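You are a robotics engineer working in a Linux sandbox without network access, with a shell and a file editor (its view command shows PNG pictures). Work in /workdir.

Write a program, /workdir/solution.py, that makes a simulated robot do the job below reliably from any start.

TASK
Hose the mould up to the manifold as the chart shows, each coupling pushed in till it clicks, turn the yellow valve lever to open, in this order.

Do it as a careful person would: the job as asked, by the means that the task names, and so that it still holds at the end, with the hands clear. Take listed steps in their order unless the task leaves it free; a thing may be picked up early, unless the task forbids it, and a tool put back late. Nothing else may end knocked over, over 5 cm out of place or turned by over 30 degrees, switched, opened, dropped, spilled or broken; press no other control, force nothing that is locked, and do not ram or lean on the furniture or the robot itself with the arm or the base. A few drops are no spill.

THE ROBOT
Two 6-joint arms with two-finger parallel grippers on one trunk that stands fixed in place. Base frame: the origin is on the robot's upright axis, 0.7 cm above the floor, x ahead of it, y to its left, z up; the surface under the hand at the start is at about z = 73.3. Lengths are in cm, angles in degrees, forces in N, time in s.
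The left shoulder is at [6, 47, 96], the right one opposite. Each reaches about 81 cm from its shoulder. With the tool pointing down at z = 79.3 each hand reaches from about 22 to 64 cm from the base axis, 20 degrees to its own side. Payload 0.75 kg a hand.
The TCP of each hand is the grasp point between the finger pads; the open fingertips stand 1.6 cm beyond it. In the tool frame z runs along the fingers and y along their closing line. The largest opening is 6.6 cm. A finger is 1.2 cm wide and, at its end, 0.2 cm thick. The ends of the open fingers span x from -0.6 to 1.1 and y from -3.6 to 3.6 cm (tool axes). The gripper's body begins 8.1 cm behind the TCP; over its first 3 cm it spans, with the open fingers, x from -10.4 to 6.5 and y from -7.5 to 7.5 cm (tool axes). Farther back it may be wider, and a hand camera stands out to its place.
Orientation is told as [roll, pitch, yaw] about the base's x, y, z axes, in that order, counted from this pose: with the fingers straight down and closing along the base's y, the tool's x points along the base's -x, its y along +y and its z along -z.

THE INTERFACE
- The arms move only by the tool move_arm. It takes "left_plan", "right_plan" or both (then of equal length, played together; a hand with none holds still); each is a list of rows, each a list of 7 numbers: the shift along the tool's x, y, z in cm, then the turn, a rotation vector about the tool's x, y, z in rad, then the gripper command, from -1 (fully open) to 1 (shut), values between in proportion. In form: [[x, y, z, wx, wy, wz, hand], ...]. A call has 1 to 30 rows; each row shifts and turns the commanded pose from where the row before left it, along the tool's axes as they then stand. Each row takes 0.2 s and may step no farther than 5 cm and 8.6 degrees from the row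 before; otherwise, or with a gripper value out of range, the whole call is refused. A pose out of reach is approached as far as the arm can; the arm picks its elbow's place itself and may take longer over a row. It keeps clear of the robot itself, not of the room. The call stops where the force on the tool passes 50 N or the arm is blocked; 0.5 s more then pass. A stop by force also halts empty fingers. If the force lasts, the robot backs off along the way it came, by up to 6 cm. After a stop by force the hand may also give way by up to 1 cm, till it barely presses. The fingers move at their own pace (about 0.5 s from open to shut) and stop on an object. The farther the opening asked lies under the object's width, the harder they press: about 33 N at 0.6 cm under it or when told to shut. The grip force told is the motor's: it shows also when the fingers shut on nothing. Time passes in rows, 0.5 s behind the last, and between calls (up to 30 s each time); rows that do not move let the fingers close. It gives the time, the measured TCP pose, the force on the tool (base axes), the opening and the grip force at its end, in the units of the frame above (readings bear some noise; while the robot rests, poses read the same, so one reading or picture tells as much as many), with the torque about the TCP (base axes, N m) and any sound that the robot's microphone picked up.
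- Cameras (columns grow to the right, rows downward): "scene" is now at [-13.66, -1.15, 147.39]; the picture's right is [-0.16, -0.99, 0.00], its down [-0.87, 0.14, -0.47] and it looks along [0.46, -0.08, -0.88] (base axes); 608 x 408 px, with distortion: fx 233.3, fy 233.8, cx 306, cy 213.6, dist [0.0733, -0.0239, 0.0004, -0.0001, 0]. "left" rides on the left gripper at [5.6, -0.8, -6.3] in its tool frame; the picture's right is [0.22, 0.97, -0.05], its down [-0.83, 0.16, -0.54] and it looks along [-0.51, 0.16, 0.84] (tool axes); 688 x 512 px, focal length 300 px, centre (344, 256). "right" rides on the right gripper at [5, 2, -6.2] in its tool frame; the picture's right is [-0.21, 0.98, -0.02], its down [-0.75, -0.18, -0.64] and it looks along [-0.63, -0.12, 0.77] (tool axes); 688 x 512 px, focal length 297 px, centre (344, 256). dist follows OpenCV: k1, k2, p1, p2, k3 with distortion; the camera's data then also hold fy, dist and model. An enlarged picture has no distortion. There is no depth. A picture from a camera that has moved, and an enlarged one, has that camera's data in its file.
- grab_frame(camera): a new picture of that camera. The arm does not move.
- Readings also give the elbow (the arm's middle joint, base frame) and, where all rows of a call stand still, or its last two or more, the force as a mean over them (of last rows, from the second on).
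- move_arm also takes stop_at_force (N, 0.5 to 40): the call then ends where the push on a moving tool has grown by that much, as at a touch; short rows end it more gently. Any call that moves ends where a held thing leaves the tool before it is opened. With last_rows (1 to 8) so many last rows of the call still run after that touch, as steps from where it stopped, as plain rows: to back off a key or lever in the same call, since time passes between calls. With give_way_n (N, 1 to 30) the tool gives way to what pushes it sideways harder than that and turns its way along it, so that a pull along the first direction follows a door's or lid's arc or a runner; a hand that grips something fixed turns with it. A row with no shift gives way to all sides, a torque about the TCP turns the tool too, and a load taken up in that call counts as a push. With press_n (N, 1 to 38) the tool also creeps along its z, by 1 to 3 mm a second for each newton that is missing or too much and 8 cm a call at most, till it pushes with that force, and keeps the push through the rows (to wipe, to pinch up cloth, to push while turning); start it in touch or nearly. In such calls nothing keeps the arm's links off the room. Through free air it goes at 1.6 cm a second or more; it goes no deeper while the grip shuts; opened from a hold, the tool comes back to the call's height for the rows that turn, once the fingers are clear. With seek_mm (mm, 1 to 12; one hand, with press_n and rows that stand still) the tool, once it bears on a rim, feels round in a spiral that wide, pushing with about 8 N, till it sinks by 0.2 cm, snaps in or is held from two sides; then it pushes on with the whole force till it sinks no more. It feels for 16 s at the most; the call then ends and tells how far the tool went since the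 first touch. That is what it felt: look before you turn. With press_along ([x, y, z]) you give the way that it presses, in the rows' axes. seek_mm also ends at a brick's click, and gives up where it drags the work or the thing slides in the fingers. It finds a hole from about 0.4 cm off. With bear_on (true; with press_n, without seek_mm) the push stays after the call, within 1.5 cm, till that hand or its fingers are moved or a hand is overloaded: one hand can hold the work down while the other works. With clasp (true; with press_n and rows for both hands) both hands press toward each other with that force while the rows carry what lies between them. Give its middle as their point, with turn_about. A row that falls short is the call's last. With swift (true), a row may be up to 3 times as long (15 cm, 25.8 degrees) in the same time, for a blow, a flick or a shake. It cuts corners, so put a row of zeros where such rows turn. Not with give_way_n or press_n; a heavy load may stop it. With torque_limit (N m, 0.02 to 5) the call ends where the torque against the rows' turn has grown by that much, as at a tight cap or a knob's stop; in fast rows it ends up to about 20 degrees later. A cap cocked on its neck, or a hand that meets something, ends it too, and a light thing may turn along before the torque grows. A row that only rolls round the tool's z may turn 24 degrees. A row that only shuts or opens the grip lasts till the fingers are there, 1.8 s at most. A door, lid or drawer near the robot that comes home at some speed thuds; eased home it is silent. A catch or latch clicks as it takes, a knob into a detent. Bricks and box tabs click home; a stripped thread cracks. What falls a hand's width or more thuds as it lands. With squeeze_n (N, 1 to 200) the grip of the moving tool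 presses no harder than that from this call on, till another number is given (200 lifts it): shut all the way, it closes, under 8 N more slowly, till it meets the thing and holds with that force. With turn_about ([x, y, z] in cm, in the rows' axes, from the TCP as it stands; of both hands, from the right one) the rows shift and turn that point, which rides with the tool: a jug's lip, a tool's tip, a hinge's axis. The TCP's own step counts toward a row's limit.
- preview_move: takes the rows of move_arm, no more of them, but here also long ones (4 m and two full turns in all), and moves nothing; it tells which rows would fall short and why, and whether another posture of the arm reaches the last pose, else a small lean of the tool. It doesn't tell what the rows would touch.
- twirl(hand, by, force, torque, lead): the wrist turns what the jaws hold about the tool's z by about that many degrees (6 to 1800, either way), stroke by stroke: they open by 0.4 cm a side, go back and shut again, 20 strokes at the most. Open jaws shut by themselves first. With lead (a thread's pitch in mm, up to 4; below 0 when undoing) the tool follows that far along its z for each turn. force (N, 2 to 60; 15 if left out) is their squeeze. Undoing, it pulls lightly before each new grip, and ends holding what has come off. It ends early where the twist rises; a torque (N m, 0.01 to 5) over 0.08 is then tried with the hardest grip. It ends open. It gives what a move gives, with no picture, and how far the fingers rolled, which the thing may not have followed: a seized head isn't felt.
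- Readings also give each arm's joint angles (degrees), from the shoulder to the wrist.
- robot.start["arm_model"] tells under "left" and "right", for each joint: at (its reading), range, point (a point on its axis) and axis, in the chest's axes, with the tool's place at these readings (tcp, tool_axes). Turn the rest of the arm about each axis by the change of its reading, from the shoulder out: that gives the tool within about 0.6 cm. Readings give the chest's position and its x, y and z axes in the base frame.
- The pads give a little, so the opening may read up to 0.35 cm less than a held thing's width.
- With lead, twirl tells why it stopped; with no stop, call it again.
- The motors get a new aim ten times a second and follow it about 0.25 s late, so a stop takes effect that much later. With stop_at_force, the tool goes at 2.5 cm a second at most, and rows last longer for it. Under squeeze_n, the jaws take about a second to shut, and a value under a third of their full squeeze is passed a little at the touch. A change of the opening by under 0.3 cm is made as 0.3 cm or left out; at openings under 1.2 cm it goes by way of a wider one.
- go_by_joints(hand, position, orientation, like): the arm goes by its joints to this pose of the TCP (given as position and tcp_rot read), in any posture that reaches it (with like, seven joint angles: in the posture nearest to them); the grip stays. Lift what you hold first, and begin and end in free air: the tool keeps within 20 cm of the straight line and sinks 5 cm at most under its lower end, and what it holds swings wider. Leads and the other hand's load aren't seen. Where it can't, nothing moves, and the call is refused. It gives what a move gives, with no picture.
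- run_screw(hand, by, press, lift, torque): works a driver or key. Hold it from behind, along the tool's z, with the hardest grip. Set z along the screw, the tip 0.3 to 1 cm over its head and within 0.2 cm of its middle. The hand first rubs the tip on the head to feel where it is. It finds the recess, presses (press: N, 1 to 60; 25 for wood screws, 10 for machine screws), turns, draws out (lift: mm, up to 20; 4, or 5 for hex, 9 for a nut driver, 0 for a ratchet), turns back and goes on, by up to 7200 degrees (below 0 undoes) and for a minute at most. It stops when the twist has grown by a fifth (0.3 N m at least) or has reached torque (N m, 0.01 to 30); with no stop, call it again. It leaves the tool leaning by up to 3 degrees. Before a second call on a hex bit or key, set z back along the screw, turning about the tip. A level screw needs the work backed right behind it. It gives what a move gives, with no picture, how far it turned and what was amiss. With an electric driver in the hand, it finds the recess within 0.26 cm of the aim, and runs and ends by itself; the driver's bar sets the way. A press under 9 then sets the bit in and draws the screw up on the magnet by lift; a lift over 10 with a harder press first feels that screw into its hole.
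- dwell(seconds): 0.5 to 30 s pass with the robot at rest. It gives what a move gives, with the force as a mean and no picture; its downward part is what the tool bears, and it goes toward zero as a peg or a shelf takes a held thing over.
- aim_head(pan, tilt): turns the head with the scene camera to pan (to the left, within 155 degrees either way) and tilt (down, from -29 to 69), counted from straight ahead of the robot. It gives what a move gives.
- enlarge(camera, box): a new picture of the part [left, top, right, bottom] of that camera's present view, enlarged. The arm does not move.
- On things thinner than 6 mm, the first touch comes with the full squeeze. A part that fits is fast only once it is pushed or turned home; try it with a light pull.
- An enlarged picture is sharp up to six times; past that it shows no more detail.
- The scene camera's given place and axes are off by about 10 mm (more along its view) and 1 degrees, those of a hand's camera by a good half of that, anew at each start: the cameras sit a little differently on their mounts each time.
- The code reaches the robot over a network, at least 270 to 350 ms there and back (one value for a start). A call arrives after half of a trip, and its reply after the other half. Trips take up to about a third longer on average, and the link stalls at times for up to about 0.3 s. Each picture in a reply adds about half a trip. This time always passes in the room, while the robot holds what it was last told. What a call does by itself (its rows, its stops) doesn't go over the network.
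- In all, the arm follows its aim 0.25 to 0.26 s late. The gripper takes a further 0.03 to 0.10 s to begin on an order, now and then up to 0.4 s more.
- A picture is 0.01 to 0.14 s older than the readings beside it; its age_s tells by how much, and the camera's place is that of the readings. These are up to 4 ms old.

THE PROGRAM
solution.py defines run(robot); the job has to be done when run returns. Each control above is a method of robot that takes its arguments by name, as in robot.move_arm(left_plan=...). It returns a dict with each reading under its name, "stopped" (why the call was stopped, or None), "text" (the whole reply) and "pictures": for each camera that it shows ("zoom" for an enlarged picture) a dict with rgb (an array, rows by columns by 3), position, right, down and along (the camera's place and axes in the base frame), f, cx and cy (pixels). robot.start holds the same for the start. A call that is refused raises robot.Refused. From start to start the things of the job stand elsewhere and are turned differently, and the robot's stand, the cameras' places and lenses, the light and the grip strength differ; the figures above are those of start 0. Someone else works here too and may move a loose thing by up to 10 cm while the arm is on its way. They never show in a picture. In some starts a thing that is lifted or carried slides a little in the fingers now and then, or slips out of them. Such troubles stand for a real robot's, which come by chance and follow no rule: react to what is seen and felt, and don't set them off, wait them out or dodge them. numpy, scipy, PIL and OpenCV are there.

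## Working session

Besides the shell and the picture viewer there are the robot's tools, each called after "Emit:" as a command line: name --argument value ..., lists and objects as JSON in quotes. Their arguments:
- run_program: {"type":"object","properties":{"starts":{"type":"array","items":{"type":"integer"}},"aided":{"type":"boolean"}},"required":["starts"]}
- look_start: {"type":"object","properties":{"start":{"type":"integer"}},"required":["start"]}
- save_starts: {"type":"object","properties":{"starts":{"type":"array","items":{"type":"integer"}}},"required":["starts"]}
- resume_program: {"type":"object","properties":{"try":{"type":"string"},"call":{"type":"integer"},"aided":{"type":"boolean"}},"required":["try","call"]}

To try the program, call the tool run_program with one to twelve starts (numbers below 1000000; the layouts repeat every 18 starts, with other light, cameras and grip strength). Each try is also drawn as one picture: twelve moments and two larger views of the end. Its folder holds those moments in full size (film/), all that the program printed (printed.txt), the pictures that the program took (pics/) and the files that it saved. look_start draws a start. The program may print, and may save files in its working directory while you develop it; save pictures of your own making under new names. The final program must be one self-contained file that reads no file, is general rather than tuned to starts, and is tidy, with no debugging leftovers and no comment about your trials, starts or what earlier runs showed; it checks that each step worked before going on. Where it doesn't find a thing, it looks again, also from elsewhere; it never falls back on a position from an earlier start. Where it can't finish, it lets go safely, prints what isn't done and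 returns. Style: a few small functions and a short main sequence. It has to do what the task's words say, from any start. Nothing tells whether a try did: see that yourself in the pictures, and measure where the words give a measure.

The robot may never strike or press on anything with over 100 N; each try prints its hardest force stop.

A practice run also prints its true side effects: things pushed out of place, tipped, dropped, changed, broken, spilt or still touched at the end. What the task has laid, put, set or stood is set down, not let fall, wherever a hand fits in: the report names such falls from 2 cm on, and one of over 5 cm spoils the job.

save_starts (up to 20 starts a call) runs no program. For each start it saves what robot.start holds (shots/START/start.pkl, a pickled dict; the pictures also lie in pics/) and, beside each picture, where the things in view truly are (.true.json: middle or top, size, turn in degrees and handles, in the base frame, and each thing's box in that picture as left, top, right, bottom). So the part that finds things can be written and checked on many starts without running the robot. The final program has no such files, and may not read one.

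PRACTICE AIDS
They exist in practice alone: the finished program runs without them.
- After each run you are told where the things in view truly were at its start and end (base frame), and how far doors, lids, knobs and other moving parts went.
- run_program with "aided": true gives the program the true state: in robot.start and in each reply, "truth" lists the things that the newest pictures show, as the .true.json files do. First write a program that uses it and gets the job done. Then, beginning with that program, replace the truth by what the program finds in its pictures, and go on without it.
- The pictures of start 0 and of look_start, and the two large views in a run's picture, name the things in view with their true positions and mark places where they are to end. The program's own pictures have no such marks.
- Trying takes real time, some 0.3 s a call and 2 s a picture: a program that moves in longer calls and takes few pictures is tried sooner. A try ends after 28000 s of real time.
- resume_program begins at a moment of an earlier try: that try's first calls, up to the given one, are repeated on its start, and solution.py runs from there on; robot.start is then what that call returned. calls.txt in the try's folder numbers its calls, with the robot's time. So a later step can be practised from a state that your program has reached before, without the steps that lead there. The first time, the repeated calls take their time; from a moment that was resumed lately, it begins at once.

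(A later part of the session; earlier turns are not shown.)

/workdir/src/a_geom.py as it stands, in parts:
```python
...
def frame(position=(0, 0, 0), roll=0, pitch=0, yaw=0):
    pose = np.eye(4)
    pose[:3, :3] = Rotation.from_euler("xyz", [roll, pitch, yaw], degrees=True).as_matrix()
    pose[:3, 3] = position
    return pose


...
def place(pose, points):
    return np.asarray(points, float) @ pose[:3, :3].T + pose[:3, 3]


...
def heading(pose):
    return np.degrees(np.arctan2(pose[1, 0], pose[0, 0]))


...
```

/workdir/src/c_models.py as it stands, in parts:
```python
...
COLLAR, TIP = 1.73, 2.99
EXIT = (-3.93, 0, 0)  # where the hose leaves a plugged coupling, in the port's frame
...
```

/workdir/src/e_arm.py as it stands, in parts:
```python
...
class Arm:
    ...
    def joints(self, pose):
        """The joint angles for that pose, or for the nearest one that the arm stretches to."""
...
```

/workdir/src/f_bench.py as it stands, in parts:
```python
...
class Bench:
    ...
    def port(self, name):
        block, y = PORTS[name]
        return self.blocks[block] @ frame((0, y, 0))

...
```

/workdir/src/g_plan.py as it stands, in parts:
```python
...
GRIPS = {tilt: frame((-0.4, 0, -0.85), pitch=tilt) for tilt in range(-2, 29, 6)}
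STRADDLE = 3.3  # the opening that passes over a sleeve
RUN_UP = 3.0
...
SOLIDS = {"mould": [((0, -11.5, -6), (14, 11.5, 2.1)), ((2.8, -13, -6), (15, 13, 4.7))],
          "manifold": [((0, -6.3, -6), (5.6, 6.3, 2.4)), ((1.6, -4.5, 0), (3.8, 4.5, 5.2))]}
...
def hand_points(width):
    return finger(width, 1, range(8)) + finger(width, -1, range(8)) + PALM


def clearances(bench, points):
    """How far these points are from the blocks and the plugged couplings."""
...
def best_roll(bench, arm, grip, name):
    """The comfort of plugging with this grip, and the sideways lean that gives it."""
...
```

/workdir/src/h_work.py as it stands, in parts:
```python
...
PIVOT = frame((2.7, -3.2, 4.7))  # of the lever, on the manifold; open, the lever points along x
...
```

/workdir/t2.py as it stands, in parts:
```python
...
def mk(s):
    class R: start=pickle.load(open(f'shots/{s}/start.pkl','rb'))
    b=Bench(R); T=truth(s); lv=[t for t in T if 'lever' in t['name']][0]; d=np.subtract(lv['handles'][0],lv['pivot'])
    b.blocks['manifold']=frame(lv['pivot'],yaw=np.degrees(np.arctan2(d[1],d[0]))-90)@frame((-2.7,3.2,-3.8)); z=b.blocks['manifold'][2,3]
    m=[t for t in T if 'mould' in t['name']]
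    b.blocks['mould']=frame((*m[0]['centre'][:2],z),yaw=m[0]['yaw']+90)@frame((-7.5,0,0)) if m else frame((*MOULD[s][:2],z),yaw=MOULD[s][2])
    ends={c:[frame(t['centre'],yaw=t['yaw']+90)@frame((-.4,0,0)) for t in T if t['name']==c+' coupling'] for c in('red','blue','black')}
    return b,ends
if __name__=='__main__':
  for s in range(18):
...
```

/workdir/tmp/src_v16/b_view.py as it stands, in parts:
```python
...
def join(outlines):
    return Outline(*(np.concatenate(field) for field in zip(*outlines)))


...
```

```bash
cd /workdir && python - <<'E'
from t2 import *
for s in(17,8):
    b,E=mk(s); n='1'; a=b.arms[1]; b.plugged={'2','3','RETURN','FLOW'}
    print(s,'roll',*range(12,49,6))
    for t in(-8,-2,4,10,16,22):
        row=[]
        for r in range(12,49,6):
            g=frame((-.4,0,-.85),pitch=t); T=[b.port(n)@frame((-k,0,0),r)@inv(g) for k in(COLLAR,4,TIP+RUN_UP)]
            c=np.min([clearances(b,place(x,hand_points(STRADDLE))) for x in T],0)
            row.append(f"{max(float(norm(x[:3,3]+a.links[2]*x[:3,2]-a.shoulder)) for x in T):.1f}/{max(np.degrees(a.joints(x)[1]) for x in T):.0f} f{c[:64].min():.1f} r{c[64:-2].min():.1f} c{c[-2:].min():.1f}")
        print(t,' | '.join(row))
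E
```

```text
17 roll 12 18 24 30 36 42 48
-8 65.9/78 f0.0 r2.0 c3.1 | 64.0/78 f0.0 r1.0 c3.1 | 62.2/79 f0.0 r0.1 c3.2 | 60.4/80 f0.0 r0.1 c3.5 | 58.8/76 f0.0 r0.1 c3.9 | 57.3/72 f-0.5 r0.0 c3.7 | 56.0/70 f-0.6 r-0.8 c3.1
-2 65.1/78 f0.1 r2.6 c2.5 | 63.1/78 f0.0 r1.7 c2.6 | 61.2/79 f0.0 r1.1 c2.7 | 59.4/77 f0.0 r1.0 c3.0 | 57.7/72 f0.0 r0.6 c3.4 | 56.2/69 f-0.3 r0.0 c3.4 | 54.8/67 f-0.6 r-0.4 c2.9
4 64.3/78 f0.3 r3.3 c1.9 | 62.3/78 f0.2 r2.6 c2.0 | 60.3/79 f0.1 r2.1 c2.1 | 58.5/73 f0.0 r2.0 c2.4 | 56.8/69 f0.0 r0.9 c2.7 | 55.2/67 f-0.3 r0.0 c3.2 | 53.9/65 f-0.6 r-0.5 c2.8
10 63.6/78 f0.2 r3.5 c1.2 | 61.6/78 f0.2 r3.5 c1.3 | 59.6/77 f0.1 r3.0 c1.3 | 57.8/71 f0.1 r2.3 c1.6 | 56.1/67 f0.0 r1.1 c2.0 | 54.5/65 f-0.5 r0.1 c2.5 | 53.2/64 f-0.6 r-0.8 c2.8
16 63.0/78 f0.0 r3.0 c0.4 | 61.0/79 f0.1 r3.1 c0.5 | 59.1/75 f0.0 r3.3 c0.8 | 57.3/70 f0.0 r2.4 c1.0 | 55.6/67 f-0.2 r1.2 c1.4 | 54.1/65 f-0.7 r0.2 c1.9 | 52.7/64 f-0.5 r-0.3 c2.4
22 62.5/79 f0.0 r2.5 c0.0 | 60.6/79 f0.0 r2.5 c0.0 | 58.7/74 f0.0 r2.7 c0.1 | 57.0/70 f0.0 r2.2 c0.6 | 55.3/67 f-0.3 r1.3 c1.0 | 53.8/65 f-0.6 r0.6 c1.5 | 52.5/64 f-0.6 r0.3 c2.0
8 roll 12 18 24 30 36 42 48
-8 68.1/79 f0.0 r2.0 c3.4 | 66.1/80 f0.0 r1.0 c3.4 | 64.0/80 f0.0 r0.1 c3.4 | 62.1/81 f0.0 r0.1 c3.3 | 60.3/82 f0.0 r0.1 c3.3 | 58.7/78 f-0.5 r0.0 c3.1 | 57.2/75 f-0.6 r-0.8 c3.0
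-2 68.4/79 f0.1 r2.6 c2.4 | 66.3/79 f0.0 r1.7 c2.5 | 64.2/80 f0.0 r1.1 c2.7 | 62.3/81 f0.0 r1.0 c2.5 | 60.5/82 f0.0 r0.6 c2.5 | 58.8/78 f-0.3 r0.0 c2.2 | 57.4/75 f-0.6 r-0.4 c2.1
4 68.7/79 f0.4 r3.3 c1.5 | 66.6/79 f0.2 r2.6 c1.7 | 64.6/80 f0.1 r2.1 c2.0 | 62.7/81 f0.0 r2.0 c1.9 | 60.9/82 f0.0 r0.9 c1.7 | 59.2/80 f-0.3 r0.0 c1.3 | 57.8/76 f-0.6 r-0.5 c1.3
10 69.1/79 f0.7 r4.1 c0.7 | 67.1/80 f0.6 r3.5 c1.2 | 65.1/80 f0.5 r3.0 c1.4 | 63.2/81 f0.3 r2.3 c1.2 | 61.4/82 f0.1 r1.1 c1.0 | 59.8/83 f-0.5 r0.1 c0.8 | 58.4/78 f-0.6 r-0.8 c0.7
16 69.7/80 f0.9 r3.4 c0.5 | 67.7/80 f0.9 r3.5 c0.9 | 65.7/81 f0.8 r3.4 c0.8 | 63.9/81 f0.4 r2.4 c0.5 | 62.2/82 f-0.2 r1.2 c0.4 | 60.7/84 f-0.7 r0.2 c0.3 | 59.3/82 f-0.5 r-0.3 c0.1
22 70.3/80 f1.1 r2.5 c0.6 | 68.4/80 f1.1 r2.6 c0.9 | 66.5/81 f0.7 r2.6 c0.6 | 64.8/82 f0.2 r2.2 c0.1 | 63.1/83 f-0.3 r1.3 c0.0 | 61.7/84 f-0.6 r0.6 c0.0 | 60.4/86 f-0.6 r0.3 c0.0
```

```bash
cd /workdir && cat > t10.py <<'E'
from t2 import *
def span(b):
    A=place(inv(b.blocks['mould'])@b.port('RETURN'),EXIT); B=np.array([-3.93,-8.4,0]); C=np.array([-.5,12,0])
    return norm(A-C)+norm(B-C) if np.cross(C-B,A-C)[2]<0 else norm(A-B)
def gap(b):
    M=b.blocks['manifold']; P=np.r_[place(M,[(x,-6.3,2.2) for x in range(6)]+[(5.6,y,2.2) for y in range(-6,3)]),place(M@PIVOT,[(x,-.9,0) for x in (2,4,6,7.6)]+[(7.6,1,0),(7,3.5,0)]),place(M,[(x,-8.3,-5) for x in(1,3,5)])]
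    L=place(inv(b.blocks['mould']),P); return min(norm(L-np.clip(L,*box),axis=1).min() for box in SOLIDS['mould'])
if __name__=='__main__':
  for s in(0,5,7,13): b,E=mk(s); print(s,round(span(b),1),round(gap(b),1))
  for s in(10,11,15,6,8,17):
    b,E=mk(s); M=b.blocks['mould']; sg=np.sign(heading(M)); print(s,round(heading(M)),round(span(b),1)); b.plugged={'2','3','RETURN','FLOW'}
    for c in((0,11.5),(7,9),(14,11.5)):
        out=[]
        for a in(8,14,20,28):
            C=frame((c[0],-sg*c[1],0)); b.blocks['mould']=N=M@C@frame(yaw=-sg*a)@inv(C)
            if sg>0: q=f'span {span(b):.1f}'
            else: q='c %.2f'%max(best_roll(b,b.arms[1],g,'1')[0] for g in GRIPS.values())
            out.append(f'{a}: {q} sh {norm(place(N-M,(7.5,0,0))):.1f} gap {gap(b):.1f}')
        print('  ',c,' | '.join(out))
E
python t10.py
```

```text
0 39.6 3.6
5 38.0 2.2
7 39.5 2.2
13 39.9 0.0
10 50 44.1
   (0, 11.5) 8: span 42.4 sh 1.9 gap 4.5 | 14: span 41.7 sh 3.3 gap 5.2 | 20: span 41.2 sh 4.8 gap 5.8 | 28: span 40.7 sh 6.6 gap 7.4
   (7, 9) 8: span 41.7 sh 1.3 gap 3.5 | 14: span 40.3 sh 2.2 gap 3.6 | 20: span 39.1 sh 3.1 gap 3.3 | 28: span 37.6 sh 4.4 gap 4.0
   (14, 11.5) 8: span 40.7 sh 1.8 gap 2.5 | 14: span 38.4 sh 3.2 gap 1.8 | 20: span 36.5 sh 4.6 gap 1.4 | 28: span 34.0 sh 6.4 gap 0.8
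11 43 44.8
   (0, 11.5) 8: span 42.6 sh 1.9 gap 2.7 | 14: span 41.4 sh 3.3 gap 3.9 | 20: span 40.7 sh 4.8 gap 4.7 | 28: span 40.1 sh 6.6 gap 5.4
   (7, 9) 8: span 42.1 sh 1.3 gap 1.7 | 14: span 40.3 sh 2.2 gap 2.2 | 20: span 38.8 sh 3.1 gap 2.5 | 28: span 37.2 sh 4.4 gap 2.4
   (14, 11.5) 8: span 41.1 sh 1.8 gap 0.7 | 14: span 38.5 sh 3.2 gap 0.5 | 20: span 36.2 sh 4.6 gap 0.0 | 28: span 33.6 sh 6.4 gap 0.0
15 58 48.2
   (0, 11.5) 8: span 45.6 sh 1.9 gap 2.6 | 14: span 44.0 sh 3.3 gap 3.0 | 20: span 42.7 sh 4.8 gap 4.1 | 28: span 41.8 sh 6.6 gap 5.4
   (7, 9) 8: span 45.2 sh 1.3 gap 1.7 | 14: span 43.2 sh 2.2 gap 2.2 | 20: span 41.3 sh 3.1 gap 1.9 | 28: span 39.2 sh 4.4 gap 2.4
   (14, 11.5) 8: span 44.4 sh 1.8 gap 0.7 | 14: span 41.5 sh 3.2 gap 0.4 | 20: span 38.9 sh 4.6 gap 0.0 | 28: span 35.7 sh 6.4 gap 0.0
6 71 48.1
   (0, 11.5) 8: span 45.3 sh 1.9 gap 0.6 | 14: span 43.4 sh 3.3 gap 1.3 | 20: span 41.9 sh 4.8 gap 1.3 | 28: span 40.5 sh 6.6 gap 3.0
   (7, 9) 8: span 45.1 sh 1.3 gap 0.0 | 14: span 42.8 sh 2.2 gap 0.2 | 20: span 40.8 sh 3.1 gap 0.3 | 28: span 38.3 sh 4.4 gap 0.0
   (14, 11.5) 8: span 44.3 sh 1.8 gap 0.0 | 14: span 41.4 sh 3.2 gap 0.0 | 20: span 38.6 sh 4.6 gap 0.0 | 28: span 35.0 sh 6.4 gap 0.0
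8 -55 22.8
   (0, 11.5) 8: c -0.03 sh 1.9 gap 9.2 | 14: c -0.03 sh 3.3 gap 9.6 | 20: c -0.03 sh 4.8 gap 9.8 | 28: c -0.03 sh 6.6 gap 10.0
   (7, 9) 8: c -0.03 sh 1.3 gap 8.8 | 14: c 0.00 sh 2.2 gap 8.8 | 20: c 0.13 sh 3.1 gap 8.5 | 28: c 0.25 sh 4.4 gap 8.4
   (14, 11.5) 8: c -0.03 sh 1.8 gap 9.1 | 14: c 0.18 sh 3.2 gap 9.2 | 20: c 0.29 sh 4.6 gap 9.4 | 28: c 0.43 sh 6.4 gap 10.3
17 -28 26.8
   (0, 11.5) 8: c -0.03 sh 1.9 gap 4.2 | 14: c 0.05 sh 3.3 gap 4.2 | 20: c 0.23 sh 4.8 gap 4.2 | 28: c 0.30 sh 6.6 gap 4.2
   (7, 9) 8: c -0.24 sh 1.3 gap 4.3 | 14: c 0.41 sh 2.2 gap 4.6 | 20: c 0.48 sh 3.1 gap 5.0 | 28: c 0.53 sh 4.4 gap 5.0
   (14, 11.5) 8: c 0.37 sh 1.8 gap 5.0 | 14: c 0.49 sh 3.2 gap 6.0 | 20: c 0.56 sh 4.6 gap 7.0 | 28: c 0.64 sh 6.4 gap 8.1
```

```bash
cd /workdir && wc -l src/*.py *.py && cat build.sh && cat src/a_geom.py src/b_view.py
```

```text
    90 src/a_geom.py
   148 src/b_view.py
   112 src/c_models.py
   161 src/d_find.py
   156 src/e_arm.py
   136 src/f_bench.py
   153 src/g_plan.py
   394 src/h_work.py
    30 ba0.py
    28 ba1.py
    35 ba2.py
    35 ba3.py
    17 ba3b.py
    36 ba3c.py
    31 ba4.py
    28 base.py
    14 cal.py
     6 cl.py
    47 dev.py
    37 devwrap.py
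    32 e1.py
    30 e10.py
    28 e2.py
    25 e3.py
    22 e4.py
    45 e5.py
    12 e6.py
    16 e7.py
    10 e8.py
    15 e9.py
    19 idk.py
    15 jl.py
    12 jl2.py
    48 kin.py
    12 m1.py
     9 m2.py
    21 m3.py
    17 mont.py
     7 ns.py
    12 plot.py
    10 pv.py
  1397 solution.py
    15 st.py
    25 su.py
     9 sub.py
    17 sv.py
    15 t1.py
    19 t10.py
    28 t2.py
    44 t3.py
    19 t4.py
    20 t5.py
    13 t6.py
    30 t7.py
    26 t8.py
    18 t9.py
    13 tab.py
  3819 total
#!/bin/bash
cat src/[a-y]_*.py $1 devwrap.py > solution.py
if [ -n "$2" ]; then echo "_STATE='$(base64 -w0 $2)'" >> solution.py; fi
python -c "import ast;ast.parse(open('solution.py').read())"
"""Hose the mould up to the manifold as the chart shows, then open the valve.

Lengths are in cm, poses are 4x4 matrices. A block's frame lies in the middle of its
row of ports, with x into the ports and z up. A coupling's frame lies in the middle
of its sleeve, with x toward its tip.
"""
from collections import Counter, namedtuple
from contextlib import suppress
from copy import copy
from functools import partial
from itertools import chain, combinations, product
from operator import itemgetter

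import cv2
import numpy as np
from numpy.linalg import inv, norm
from scipy import ndimage
from scipy.optimize import least_squares
from scipy.sparse.csgraph import dijkstra
from scipy.spatial import KDTree
from scipy.spatial.transform import Rotation


class Failed(Exception):
    """A step did not work."""


class Stopped(Failed):
    """A move ended early."""


# ---------------------------------------------------------------- geometry

FLAT = np.array([1, 1, 0])


def frame(position=(0, 0, 0), roll=0, pitch=0, yaw=0):
    pose = np.eye(4)
    pose[:3, :3] = Rotation.from_euler("xyz", [roll, pitch, yaw], degrees=True).as_matrix()
    pose[:3, 3] = position
    return pose


def twist(step):
    """The pose made of a shift and a rotation vector."""
    pose = np.eye(4)
    pose[:3, :3] = cv2.Rodrigues(np.asarray(step[3:], float))[0]
    pose[:3, 3] = step[:3]
    return pose


def untwist(pose):
    return np.r_[pose[:3, 3], Rotation.from_matrix(pose[:3, :3]).as_rotvec()]


def steps(poses):
    return np.array([untwist(inv(before) @ after) for before, after in zip(poses, poses[1:])])


def place(pose, points):
    return np.asarray(points, float) @ pose[:3, :3].T + pose[:3, 3]


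def raised(pose, height):
    return frame((0, 0, height)) @ pose


def unit(vectors):
    return vectors / (norm(vectors, axis=-1, keepdims=True) + 1e-9)


def distance(points, others):
    """How far each point is from the nearest of the others."""
    return KDTree(np.reshape(others, (-1, 3))).query(points)[0]


def heading(pose):
    return np.degrees(np.arctan2(pose[1, 0], pose[0, 0]))


def wrap(degrees):
    return (degrees + 180) % 360 - 180


def pointing(position, axis):
    """The frame at `position` with x along `axis` and y level."""
    x, y, z = unit(np.asarray(axis, float))
    return frame(position, 0, -np.degrees(np.arcsin(z)), np.degrees(np.arctan2(y, x)))


# ---------------------------------------------------------------- pictures

CHANNELS = {"brass": (0.3, 0.7, -1), "red": (1, -1, 0), "blue": (-1, 0, 1),
            "white": (0.3, 0.5, 0.2), "black": (-0.3, -0.5, -0.2)}

# Points on a thing's edges, the directions along and out of them, and the colour inside.
Outline = namedtuple("Outline", "points along outward colours")


class View:
    """A white-balanced picture with the pose of its camera."""

    def __init__(self, picture):
        rgb = np.asarray(picture["rgb"], np.float32)
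        sample = rgb[::4, ::4].reshape(-1, 3)
        sample = sample[(sample.min(1) > 55) & (sample.max(1) < 245)]
        sample = sample[np.ptp(sample, axis=1) < 0.3 * sample.max(1)]
        if len(sample) > 100:
            rgb = rgb / np.median(sample / sample.mean(1, keepdims=True), axis=0)
        self.rgb = rgb
        self.size = np.array(rgb.shape[1::-1])
        self.hidden = np.zeros(rgb.shape[:2], np.uint8)
        self.f, self.centre = picture["f"], np.array([picture["cx"], picture["cy"]])
        self.pose = np.eye(4)
        self.pose[:3] = np.transpose([picture[k] for k in ("right", "down", "along", "position")])

    def project(self, points):
        local = (np.asarray(points) - self.pose[:3, 3]) @ self.pose[:3, :3]
        return local[..., :2] / np.maximum(local[..., 2:], 0.1) * self.f + self.centre - 0.5

    def rays(self, pixels):
        flat = (np.asarray(pixels) + 0.5 - self.centre) / self.f
        return unit(np.concatenate([flat, np.ones_like(flat[..., :1])], -1) @ self.pose[:3, :3].T)

    def on_level(self, pixels, z):
        rays = self.rays(pixels)
        return self.pose[:3, 3] + rays * (z - self.pose[2, 3]) / np.minimum(rays[..., 2:], -1e-3)

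    def scale(self, point):
        """Pixels to the cm at that point."""
        return self.f / max((point - self.pose[:3, 3]) @ self.pose[:3, 2], 1)

    def shows(self, pixels, margin=2):
        return np.all((pixels > margin) & (pixels < self.size - 1 - margin), axis=-1)

    def hide(self, points):
        """Leave out the part of the picture that a body with these corners covers."""
        cv2.fillConvexPoly(self.hidden, cv2.convexHull(np.int32(self.project(points))), 1)

    def sample(self, pixels, image=None):
        image = self.rgb if image is None else image
        if image.ndim == 3:
            return np.stack([self.sample(pixels, image[..., i]) for i in range(3)], -1)
        return ndimage.map_coordinates(image, [pixels[..., 1], pixels[..., 0]], order=1,
                                       mode="nearest")


def join(outlines):
    return Outline(*(np.concatenate(field) for field in zip(*outlines)))


def circle(middle, radius, colour, outward=1, axes=(1, 2), count=28):
    turn = np.linspace(0, 2 * np.pi, count, endpoint=False)
    plane = np.eye(3)[list(axes)]
    spokes = np.c_[np.cos(turn), np.sin(turn)] @ plane
    along = np.c_[-np.sin(turn), np.cos(turn)] @ plane
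    return Outline(middle + radius * spokes, along, outward * spokes, np.full(count, colour))


def line(start, end, outward, colour, count=8):
    along = np.subtract(end, start)
    return Outline(start + np.linspace(0.1, 0.9, count)[:, None] * along,
                   np.tile(unit(along), (count, 1)), np.tile(outward, (count, 1)),
                   np.full(count, colour))


def rectangle(middle, size, colour, axes=(1, 2)):
    a, b = np.eye(3)[list(axes)] * np.reshape(size, (2, 1)) / 2
    return join(line(middle + side - half, middle + side + half, unit(side), colour)
                for side, half in ((a, b), (-a, b), (b, a), (-b, a)))


def has_colour(rgb, colour):
    red, green, blue = np.moveaxis(rgb, -1, 0)
    top = rgb.max(-1) + 12
    if colour == "brass":
        return (green - blue > 0.2 * top) & (red > green) & (green - blue > 0.8 * (red - green))
    if colour == "red":
        return (red - green > 0.3 * top) & (green - blue < 0.45 * (red - green))
    if colour == "blue":
        return (blue - red > 0.3 * top) & (blue - green > 0.14 * top)
    return np.ptp(rgb, axis=-1) < 0.25 * top


def find_edges(view, pose, outline, reach):
    """Search across the outline; give the points found, their normals and pixels."""
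    pixels = view.project(place(pose, outline.points))
    along, outward = (view.project(place(pose, outline.points + 0.02 * way)) - pixels
                      for way in (outline.along, outline.outward))
    normals = unit(along[:, ::-1] * [1, -1])
    normals *= np.sign(np.sum(normals * outward, axis=1, keepdims=True))
    across = np.arange(-np.ceil(reach) - 3, np.ceil(reach) + 3.1, 0.5)
    probes = pixels[:, None] + across[:, None] * normals[:, None]
    rgb = view.sample(probes)
    level = np.einsum("nsc,nc->ns", rgb, np.array([CHANNELS[c] for c in outline.colours]))
    fall = -ndimage.gaussian_filter1d(level, 2, axis=1, order=1, mode="nearest") * 2
    inside = np.roll(rgb, 4, axis=1)
    fits = (fall >= np.roll(fall, 1, 1)) & (fall > np.roll(fall, -1, 1)) & (abs(across) <= reach)
    fits &= (fall > 1.5 + 0.035 * inside.max(-1)) & (view.sample(probes, view.hidden) == 0)
    for colour in set(outline.colours):
        fits[outline.colours == colour] &= has_colour(inside[outline.colours == colour], colour)
    best = np.argmax(fits * fall * (1 - 0.5 * (across / reach) ** 2), axis=1)
    rows = np.flatnonzero(fits.any(1) & view.shows(pixels, 4))
    before, peak, after = (fall[rows, best[rows] + k] for k in (-1, 0, 1))
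    offset = across[best[rows]] + 0.25 * (before - after) / (before - 2 * peak + after)
    return rows, normals[rows], pixels[rows] + offset[:, None] * normals[rows]


def fit(view, pose, outline, reach, slack):
    """Move `pose` till the outline lies on the picture's edges.

    `outline` may be a function of the camera's place in the thing's frame; `reach` is how
    far the search begins, and `slack` how far (cm, degrees) each freedom may be off
    `pose`. Gives the pose and, for each outline point in sight, whether an edge lies on it.
    """
    prior, step = pose, np.zeros(6)
    stiffness = 4 / np.r_[slack[:3], np.radians(slack[3:])] ** 2
    first = max(2.0, reach * view.scale(pose[:3, 3]))
    for span in [*np.geomspace(first, 2, 6), 2]:
        edges = outline(place(inv(pose), view.pose[:3, 3])) if callable(outline) else outline
        rows, normals, pixels = find_edges(view, pose, edges, span)

        def misses(step):
            shown = view.project(place(prior @ twist(step), edges.points[rows]))
            return np.sum((shown - pixels) * normals, axis=1)

        slope = np.transpose([misses(step + d) - misses(step) for d in 1e-4 * np.eye(6)]) * 1e4
        for _ in range(6):
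            miss = misses(step)
            weighted = slope.T / ((0.3 * span) ** 2 + miss ** 2)
            step = step - np.linalg.solve(weighted @ slope + np.diag(stiffness),
                                          weighted @ miss + stiffness * step)
        pose = prior @ twist(step)
    hits = np.zeros(len(edges.points), bool)
    hits[rows] = abs(misses(step)) < 1.2
    return pose, hits[view.sample(view.project(place(pose, edges.points)), view.hidden) == 0]
```

```bash
cd /workdir && cat src/c_models.py src/e_arm.py src/f_bench.py
```

```text
# ---------------------------------------------------------------- shapes of the things

PORT_HEIGHT = 5.5
SLEEVE_RADIUS = 0.9
SLEEVE = list(product((-0.6, 0, 0.6), (-0.55, 0, 0.55), [0]))
COLLAR, TIP = 1.73, 2.99
EXIT = (-3.93, 0, 0)  # where the hose leaves a plugged coupling, in the port's frame
# Cylinders (from, to, radius, colour): tip, collar, sleeve, ferrule and hose.
COUPLING = [(COLLAR, TIP, 0.41, "brass"), (1.24, COLLAR, 0.805, "brass"),
            (-1.24, 1.24, SLEEVE_RADIUS, None), (-2.2, -1.24, 0.6, "white"),
            (-4.2, -2.2, 0.45, "white")]
# Left to right, as on the chart: the block of each port and its y there.
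PORTS = {"RETURN": ("manifold", 3.2), "FLOW": ("manifold", -3.2), "1": ("mould", 8.4),
         "2": ("mould", 2.8), "3": ("mould", -2.8), "4": ("mould", -8.4)}

# Spots are (point, look, weight) and serve the coarse search; the outline serves the fit.
Shape = namedtuple("Shape", "spots outline")


def ring(y):
    return join([circle((0, y, 0), 1.048, "brass"), circle((0, y, 0), 0.753, "brass", -1),
                 circle((0, y, 0), 0.478, "black")])


def mould_shape():
    spots, edges = [((8.5, 0, 5.1), "light", -0.5)], []
    for y in (PORTS[name][1] for name in "1234"):
        spots += [((1.44, y, 2.04), "light", 1), ((0, y, -2.8), "light", 1), ((0, y, 0), "ring", 1)]
        edges += [ring(y), rectangle((0, y, -2.8), (2.02, 1.83), "white"),
                  rectangle((1.44, y, 2.04), (1.84, 2.02), "white", (0, 1))]
    spots += [((1.44, y, 2.04), "light", -1) for y in (-5.6, 0, 5.6)]
    for radius, weight in ((1.9, 0.4), (4.2, -0.4)):
        disc = circle((8.5, 0, 5.1), radius, "white", axes=(0, 1), count=6)
        spots += [(point, "light", weight) for point in disc.points]
    return Shape(spots, join(edges))


def manifold_shape():
    spots, edges = [((2.7, y, 4.6), "brass", 1.5) for y in (0.7, 2, 3.3)], []
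    spots += [((2.7, -3.2, 3), "ring", 1), ((1, 3.8, 2.1), "light", 1)]
    for y, colour in ((3.2, "red"), (-3.2, "blue")):
        spots += [((0, y + side, -2.8), colour, 1) for side in (-1.7, 0, 1.7)]
        spots += [((0, y, 0), "ring", 1)]
        edges += [ring(y), rectangle((0, y, -2.81), (5.4, 1.61), colour)]
    return Shape(spots, join(edges))


def finger(width, side, ups):
    """Corners of a finger at that opening, so many cm up from its tip, in the hand's frame."""
    return [(x, side * (width / 2 + y), up - 1.4) for up in ups
            for x in (-0.95 - 0.21 * up, 0.07 + 0.35 * up)
            for y in (0.1 * up - 0.01, 0.22 + min(0.43 * up, 2.6))]


def fingers_shape():
    """The ends of the wide open fingers, in the hand's frame."""
    edges = []
    for side in (-1, 1):
        front, back = (0.05, 3.29 * side, -1.37), (-0.93, 3.29 * side, -1.37)
        edges += [line(front, (1.1, 3.575 * side, 1.63), (1, 0, 0), "black", 15),
                  line(back, front, (0, 0, -1), "black", 9),
                  line((-0.93, 3.49 * side, -1.37), (-1.34, 4.35 * side, 0.63), (-1, 0, 0),
                       "black", 15)]
    edges = join(edges)
    spots = [(point - 0.25 * sign * out, "dark", sign) for sign in (-1, 1)
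             for point, out in zip(edges.points[::3], edges.outward[::3])]
    return Shape(spots, edges)


SHAPES = {"mould": mould_shape(), "manifold": manifold_shape(), "fingers": fingers_shape()}


def entry(eye, points, part):
    """How far on the way from `eye` to each point a part is met (1 at the point)."""
    start, end, radius, _ = part
    way = points - eye
    a = np.sum(way[:, 1:] ** 2, axis=1) + 1e-9
    b = way[:, 1:] @ eye[1:]
    root = b * b - a * (eye[1:] @ eye[1:] - radius ** 2)
    ends = np.sort((np.array([start, end]) - eye[0]) / (way[:, :1] + 1e-9))
    first = np.maximum((-b - np.sqrt(abs(root))) / a, ends[:, 0])
    last = np.minimum((-b + np.sqrt(abs(root))) / a, ends[:, 1])
    return np.where((root > 0) & (first < last), first, np.inf)


def coupling_outline(colour, eye):
    """The edges of a coupling that show from `eye`."""
    parts = [(*part[:3], part[3] or colour) for part in COUPLING]
    seen = []
    for part in parts[:-2]:
        start, end, radius, shade = part
        edges = []
        for side in (-1, 1):
            turn = np.arctan2(eye[2], eye[1]) + side * np.arccos(min(radius / norm(eye[1:]), 1))
            out = np.array([0, np.cos(turn), np.sin(turn)])
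            edges.append(line(radius * out + (start, 0, 0), radius * out + (end, 0, 0), out, shade,
                              3 + int(4 * (end - start))))
            x = end if side > 0 else start
            rim = circle((x, 0, 0), radius, shade, count=24)
            near = rim.outward @ eye > radius
            rim.outward[near] = (side, 0, 0)
            edges.append([field[near != (side * (eye[0] - x) > 0)] for field in rim])
        edges = join(edges)
        clear = np.ones(len(edges.points), bool)
        for other in parts:
            if other is not part:
                met = entry(eye, edges.points + 0.03 * edges.outward, other)
                clear &= np.isinf(met) if other[3] == shade else met > 0.99
        seen.append([field[clear] for field in edges])
    return join(seen)


# ---------------------------------------------------------------- the arms

OPEN = 6.6
BODY = 18.5  # the robot's own front
# Corners of the hand's rail, bracket and camera.
PALM = [*product((-2.8, 2.8), (-7.5, -5, -2, 2, 5, 7.5), [8.1]),
        *product([10.4], (-2.2, 2.2), [9.6]), *product([-6.5], (-2.5, 2.5), [6.3])]
JOINT_RANGES = np.array([[-120, -40, 18, -85, 10, -168], [120, 78.5, 152, 85, 120, 168]])
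STIFFNESS = np.array([7000, 30000, 30000, 7500, 15000, 1000])  # of the joints, N cm a radian


def about_y(angle):
    c, s = np.cos(angle), np.sin(angle)
    return np.array([[c, 0, s], [0, 1, 0], [-s, 0, c]])


def about_z(angle):
    c, s = np.cos(angle), np.sin(angle)
    return np.array([[c, -s, 0], [s, c, 0], [0, 0, 1]])


class Arm:
    """One arm. Its hand's frame lies at the TCP: x away from the camera, z up the fingers."""

    def __init__(self, robot, side):
        self.robot, self.side, self.reply = robot, side, robot.start
        model = robot.start["arm_model"][side]
        points = np.array(model["point"])
        self.shoulder = points[1] + robot.start["chest position"]
        self.links = norm(np.diff([points[1], points[3], points[5], model["tcp"]], axis=0), axis=1)
        self.home = frame((27, np.sign(self.shoulder[1]) * 52, 108))
        self.offsets = np.zeros(6)  # true joint angles less the motors' angles
        self.aim, self.jaws = self.pose(), OPEN
        self.given_mount = inv(self.aim) @ View(robot.start["pictures"][side]).pose
        self.mount = self.given_mount
        self.lead = np.zeros(6)  # how far the command has to run ahead of the hand
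        self.sounds = []

    def __getitem__(self, reading):
        return self.reply[f"{self.side}_{reading}"]

    def angles(self):
        return self.joints(frame(self["position"], *self["tcp_rot"])) + self.offsets

    def pose(self):
        return self.pose_at(self.angles())

    def joints(self, pose):
        """The joint angles for that pose, or for the nearest one that the arm stretches to."""
        upper, fore, hand = self.links
        wrist = pose[:3, 3] + hand * pose[:3, 2] - self.shoulder
        bend = (wrist @ wrist - upper ** 2 - fore ** 2) / (2 * upper * fore)
        elbow = np.arccos(np.clip(bend, -1, np.cos(np.radians(JOINT_RANGES[0, 2] - 1))))
        shoulder = np.arccos(unit(wrist)[2]) - np.angle(upper + fore * np.exp(1j * elbow))
        waist = np.arctan2(wrist[1], wrist[0])
        rest = (about_z(waist) @ about_y(shoulder + elbow)).T @ pose[:3, :3] * [-1, 1, -1]
        return np.array([waist, shoulder, elbow, np.arctan2(rest[1, 2], rest[0, 2]),
                         np.arccos(rest[2, 2]), np.arctan2(rest[2, 1], -rest[2, 0])])

    def pose_at(self, joints):
        upper = about_z(joints[0]) @ about_y(joints[1])
        fore = upper @ about_y(joints[2])
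        hand = fore @ about_z(joints[3]) @ about_y(joints[4]) @ about_z(joints[5])
        pose = np.eye(4)
        pose[:3, :3] = hand * [-1, 1, -1]
        pose[:3, 3] = self.shoulder + self.links @ [upper[:, 2], fore[:, 2], hand[:, 2]]
        return pose

    def spare(self, pose):
        """Degrees left before a joint leaves its useful range; below 0 out of reach."""
        return np.min((np.degrees(self.joints(pose)) - JOINT_RANGES) * [[1], [-1]])

    def within_reach(self, pose):
        ahead = max(0, BODY - place(pose, PALM)[:, 0].min())
        return self.pose_at(self.joints(frame((ahead, 0, 0)) @ pose))

    def path(self, start, goal, count):
        """Poses along the straight line, turned as the joints would turn them."""
        poses = [self.pose_at(joints)
                 for joints in np.linspace(self.joints(start), self.joints(goal), count + 1)]
        for pose, position in zip(poses, np.linspace(start[:3, 3], goal[:3, 3], count + 1)):
            pose[:3, 3] = position
        return [start, *map(self.within_reach, poses[1:])]

    def move(self, *poses, step=3.0, rest=1):
        """Lead the commanded pose through these poses, by so many cm a row."""
        rows = []
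        for pose in poses:
            pose = self.pose_at(self.joints(pose) - self.offsets)
            sizes = norm(steps(self.path(self.aim, pose, 8)).reshape(-1, 2, 3), axis=2) * [8, 190]
            path = self.path(self.aim, pose, int(sizes.max() / step) + 1)
            rows += list(steps(path))
            self.aim = path[-1]
        rows = [[*map(float, row * np.tile([-1, 1, -1], 2)), float(1 - 2 * self.jaws / OPEN)]
                for row in rows + [np.zeros(6)] * rest]
        for i in range(0, len(rows), 30):
            self.reply = self.robot.move_arm(**{f"{self.side}_plan": rows[i:i + 30]})
            if self.reply.get("heard"):
                self.sounds.append(self.reply["heard"])
                note('heard', self.reply["heard"])  #DEV
            if self.reply["stopped"] or "out of reach" in self.reply["text"]:
                note('STOP', [v for k, v in self.reply.items() if k == 'stopped' or 'reach' in k])  #DEV
                self.aim = frame(self["position"], *self["tcp_rot"])
                raise Stopped(f"the {self.side} arm was stopped")

    def go_home(self):
        """Leave the head camera's view. This also sets the commanded pose anew."""
        self.reply = self.robot.go_by_joints(
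            hand=self.side, position=self.home[:3, 3].tolist(), orientation=[0, 0, 0],
            like=[-15, -25, 0, 115, 0, 90, -15])
        self.aim = self.home
        note('home', self.side, frame(self["position"], *self["tcp_rot"]), self.reply['stopped'])  #DEV

    def ease(self, pose, learn=0.0):
        """Glide to a near pose, and learn that share of the miss. Gives the miss.

        The joints stick and jump in small moves, but trail an even move always alike.
        """
        self.move(pose @ twist(self.lead), step=0.6)
        miss = untwist(inv(pose) @ self.pose())
        self.lead = self.lead - learn * miss
        return miss

    def press(self, pose, point, force):
        """Command the joints so far past `pose` that the hand exerts that force at `point`."""
        joints = self.joints(pose @ twist(self.lead))
        local = place(inv(self.pose_at(joints)), point)
        levers = [(place(self.pose_at(joints + d), local) - point) * 1e4 for d in 1e-4 * np.eye(6)]
        self.move(self.pose_at(joints + levers @ force / STIFFNESS), step=0.6)

    def grip(self, width):
        self.jaws = width
        self.move()

    def look(self, point=None, width=None):
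        """The camera's view, or its enlarged view of so many cm around a point."""
        camera = self.pose() @ self.mount
        view = take_view(self.robot, self.side, camera, point, width)
        view.pose = camera
        for side in (-1, 1):
            if self.jaws or side * self.mount[1, 3] > self["opening"] / 2:
                view.hide(place(self.pose(), finger(self["opening"], side, (0, 5))))
        return view


def take_view(robot, name, camera=None, point=None, width=None):
    if point is None:
        return View(robot.grab_frame(camera=name)["pictures"][name])
    lens = View(robot.start["pictures"][name])
    lens.pose = camera
    half = lens.size / 2 * np.clip(width * lens.scale(point) / lens.size[0], 1 / 6, 0.95)
    middle = np.clip(lens.project(point), half, lens.size - half)
    box = [int(edge) for edge in np.r_[middle - half, middle + half]]
    return View(robot.enlarge(camera=name, box=box)["pictures"]["zoom"])


# ---------------------------------------------------------------- the bench

class Bench:
    """What is known of the work, in one frame that both arms and the head camera share."""

    def __init__(self, robot):
        self.robot = robot
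        self.arms = [Arm(robot, "left"), Arm(robot, "right")]
        self.blocks, self.hoses, self.chart, self.plugged = {}, {}, None, set()
        self.head, self.head_fix = None, np.eye(4)

    def aim_head(self, pan, tilt):
        self.robot.aim_head(pan=pan, tilt=tilt)
        self.head = take_view(self.robot, "scene").pose

    def look(self, point, width):
        camera = self.head @ self.head_fix
        view = take_view(self.robot, "scene", camera, np.asarray(point, float), width)
        view.pose = camera
        return view

    def port(self, name):
        block, y = PORTS[name]
        return self.blocks[block] @ frame((0, y, 0))

    def colour(self, name):
        return next(colour for colour, names in self.chart.items() if name in names)

    def anchors(self, colour):
        """Where that hose leaves the ports that it is plugged into."""
        return [place(self.port(name), EXIT) for name in self.chart[colour] if name in self.plugged]

    def top(self):
        return self.blocks["manifold"][2, 3] - PORT_HEIGHT


def first_found(what, attempts):
    for found in attempts:
        if found is not None:
            return found
    raise Failed(f"{what} was not found")


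def overviews(bench):
    for pan, tilt, y, width in ((-4, 52, 5, 125), (15, 45, 25, 90), (-10, 48, -10, 90), (0, 50, 0, 150)):
        bench.aim_head(pan, tilt)
        yield bench.look(BENCH_MIDDLE + (3, y, 0), width)


def finger_views(arm):
    for yaw in (0, 25, -25, 50, -50):
        arm.move(frame((32, arm.home[1, 3] * 0.55, 100), yaw=yaw), rest=2)
        view = take_view(arm.robot, arm.side)
        view.pose = arm.given_mount
        yield view


def viewpoints(arm, block, count):
    """Widely different poses, well above the work, from which the hand sees a block's ports."""
    poses = []
    for yaw, tilt, roll, far in product((0, -20, 20, -40, 40), (32, 22, 0), (0, -20, 20), (27, 34)):
        down = np.radians(tilt + 42 if tilt else 40)
        sight = arm.mount[:3, 3] * (1, -2 if tilt == 0 else 0, 1) + far * np.array([np.cos(down), 0, -np.sin(down)])
        pose = frame(block[:3, 3], roll, -tilt, heading(block) + yaw) @ frame(-sight)
        if arm.spare(pose) > 5 and pose[2, 3] > block[2, 3] + 10 and 28 < pose[0, 3] < 56:
            poses.append(pose)
    chosen = poses[:1]
    while 0 < len(chosen) < min(count, len(poses)):
        chosen.append(max(poses, key=lambda p: min(norm(p[:3, :3] - q[:3, :3]) for q in chosen)))
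    return sorted(chosen, key=heading)


def solve_offsets(bench, sightings):
    """Fit the arms' joint offsets and the blocks' level poses to what the hands have seen."""
    seen = dict(bench.blocks)

    def misfit(x):
        for arm, offsets in zip(bench.arms, x[:12].reshape(2, 6)):
            arm.offsets = np.radians(offsets)
        for (name, pose), step in zip(seen.items(), x[12:].reshape(2, 4)):
            bench.blocks[name] = frame(pose[:3, 3] + step[:3], yaw=heading(pose) + step[3])
        errors = [untwist(inv(bench.blocks[name]) @ arm.pose_at(angles + arm.offsets) @ relative)
                  for arm, angles, name, relative in sightings]
        misfit.e = np.array(errors)  #DEV
        return np.r_[np.ravel(errors / np.repeat([0.12, 0.01], 3)),
                     x / np.r_[[0.7, 0.7, 0.7, 3, 3, 3] * 2, [5] * 8]]

    misfit(least_squares(misfit, np.zeros(20), loss="soft_l1", f_scale=2).x)
    note('calib', len(sightings), np.sqrt((misfit.e**2).mean(0))*[1,1,1,57,57,57], *[np.degrees(a.offsets) for a in bench.arms], *bench.blocks.values())  #DEV
    return seen


def align_head(bench, view, seen):
    """Correct the head camera's pose so that it sees the blocks where the hands do."""
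    def pixels(blocks):
        return np.ravel(np.concatenate([view.project(place(blocks[name], SHAPES[name].outline.points[::9]))
                                        for name in seen]))

    def misfit(step):
        view.pose = bench.head @ twist(step)
        return np.r_[(pixels(bench.blocks) - wanted) / 0.5, step / np.repeat([1.5, 0.015], 3)]

    view.pose = bench.head
    wanted = pixels(seen)
    bench.head_fix = twist(least_squares(misfit, np.zeros(6)).x)
    note('head', bench.head_fix)  #DEV


def survey(bench):
    """Read the chart, find the blocks, and calibrate cameras and arms on them."""
    for arm in bench.arms:
        arm.mount = first_found("a finger", map(find_camera_mount, finger_views(arm)))
        arm.go_home()
    bench.chart = first_found("the chart", map(read_chart, overviews(bench)))
    for view in overviews(bench):
        bench.blocks = {name: find_block_anywhere(view, name) for name in ("manifold", "mould")}
        if all(pose is not None for pose in bench.blocks.values()):
            break
    else:
        raise Failed("the mould or the manifold was not found")
    sightings = []
    for arm in bench.arms:
        for name, block in bench.blocks.items():
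            for pose in viewpoints(arm, block, 4):
                arm.move(pose, rest=3)
                found = find_block(arm.look(block[:3, 3], 36), name, block, 5, 8)
                note('sight', arm.side, name, arm.pose(), found)  #DEV
                if found is not None:
                    sightings.append((arm, arm.angles(), name, inv(arm.pose()) @ found))
        arm.move(raised(arm.pose(), 8), rest=0)
        arm.go_home()
        if sum(sighting[0] is arm for sighting in sightings) < 2:
            raise Failed(f"the {arm.side} hand does not see the ports")
    align_head(bench, view, solve_offsets(bench, sightings))
```

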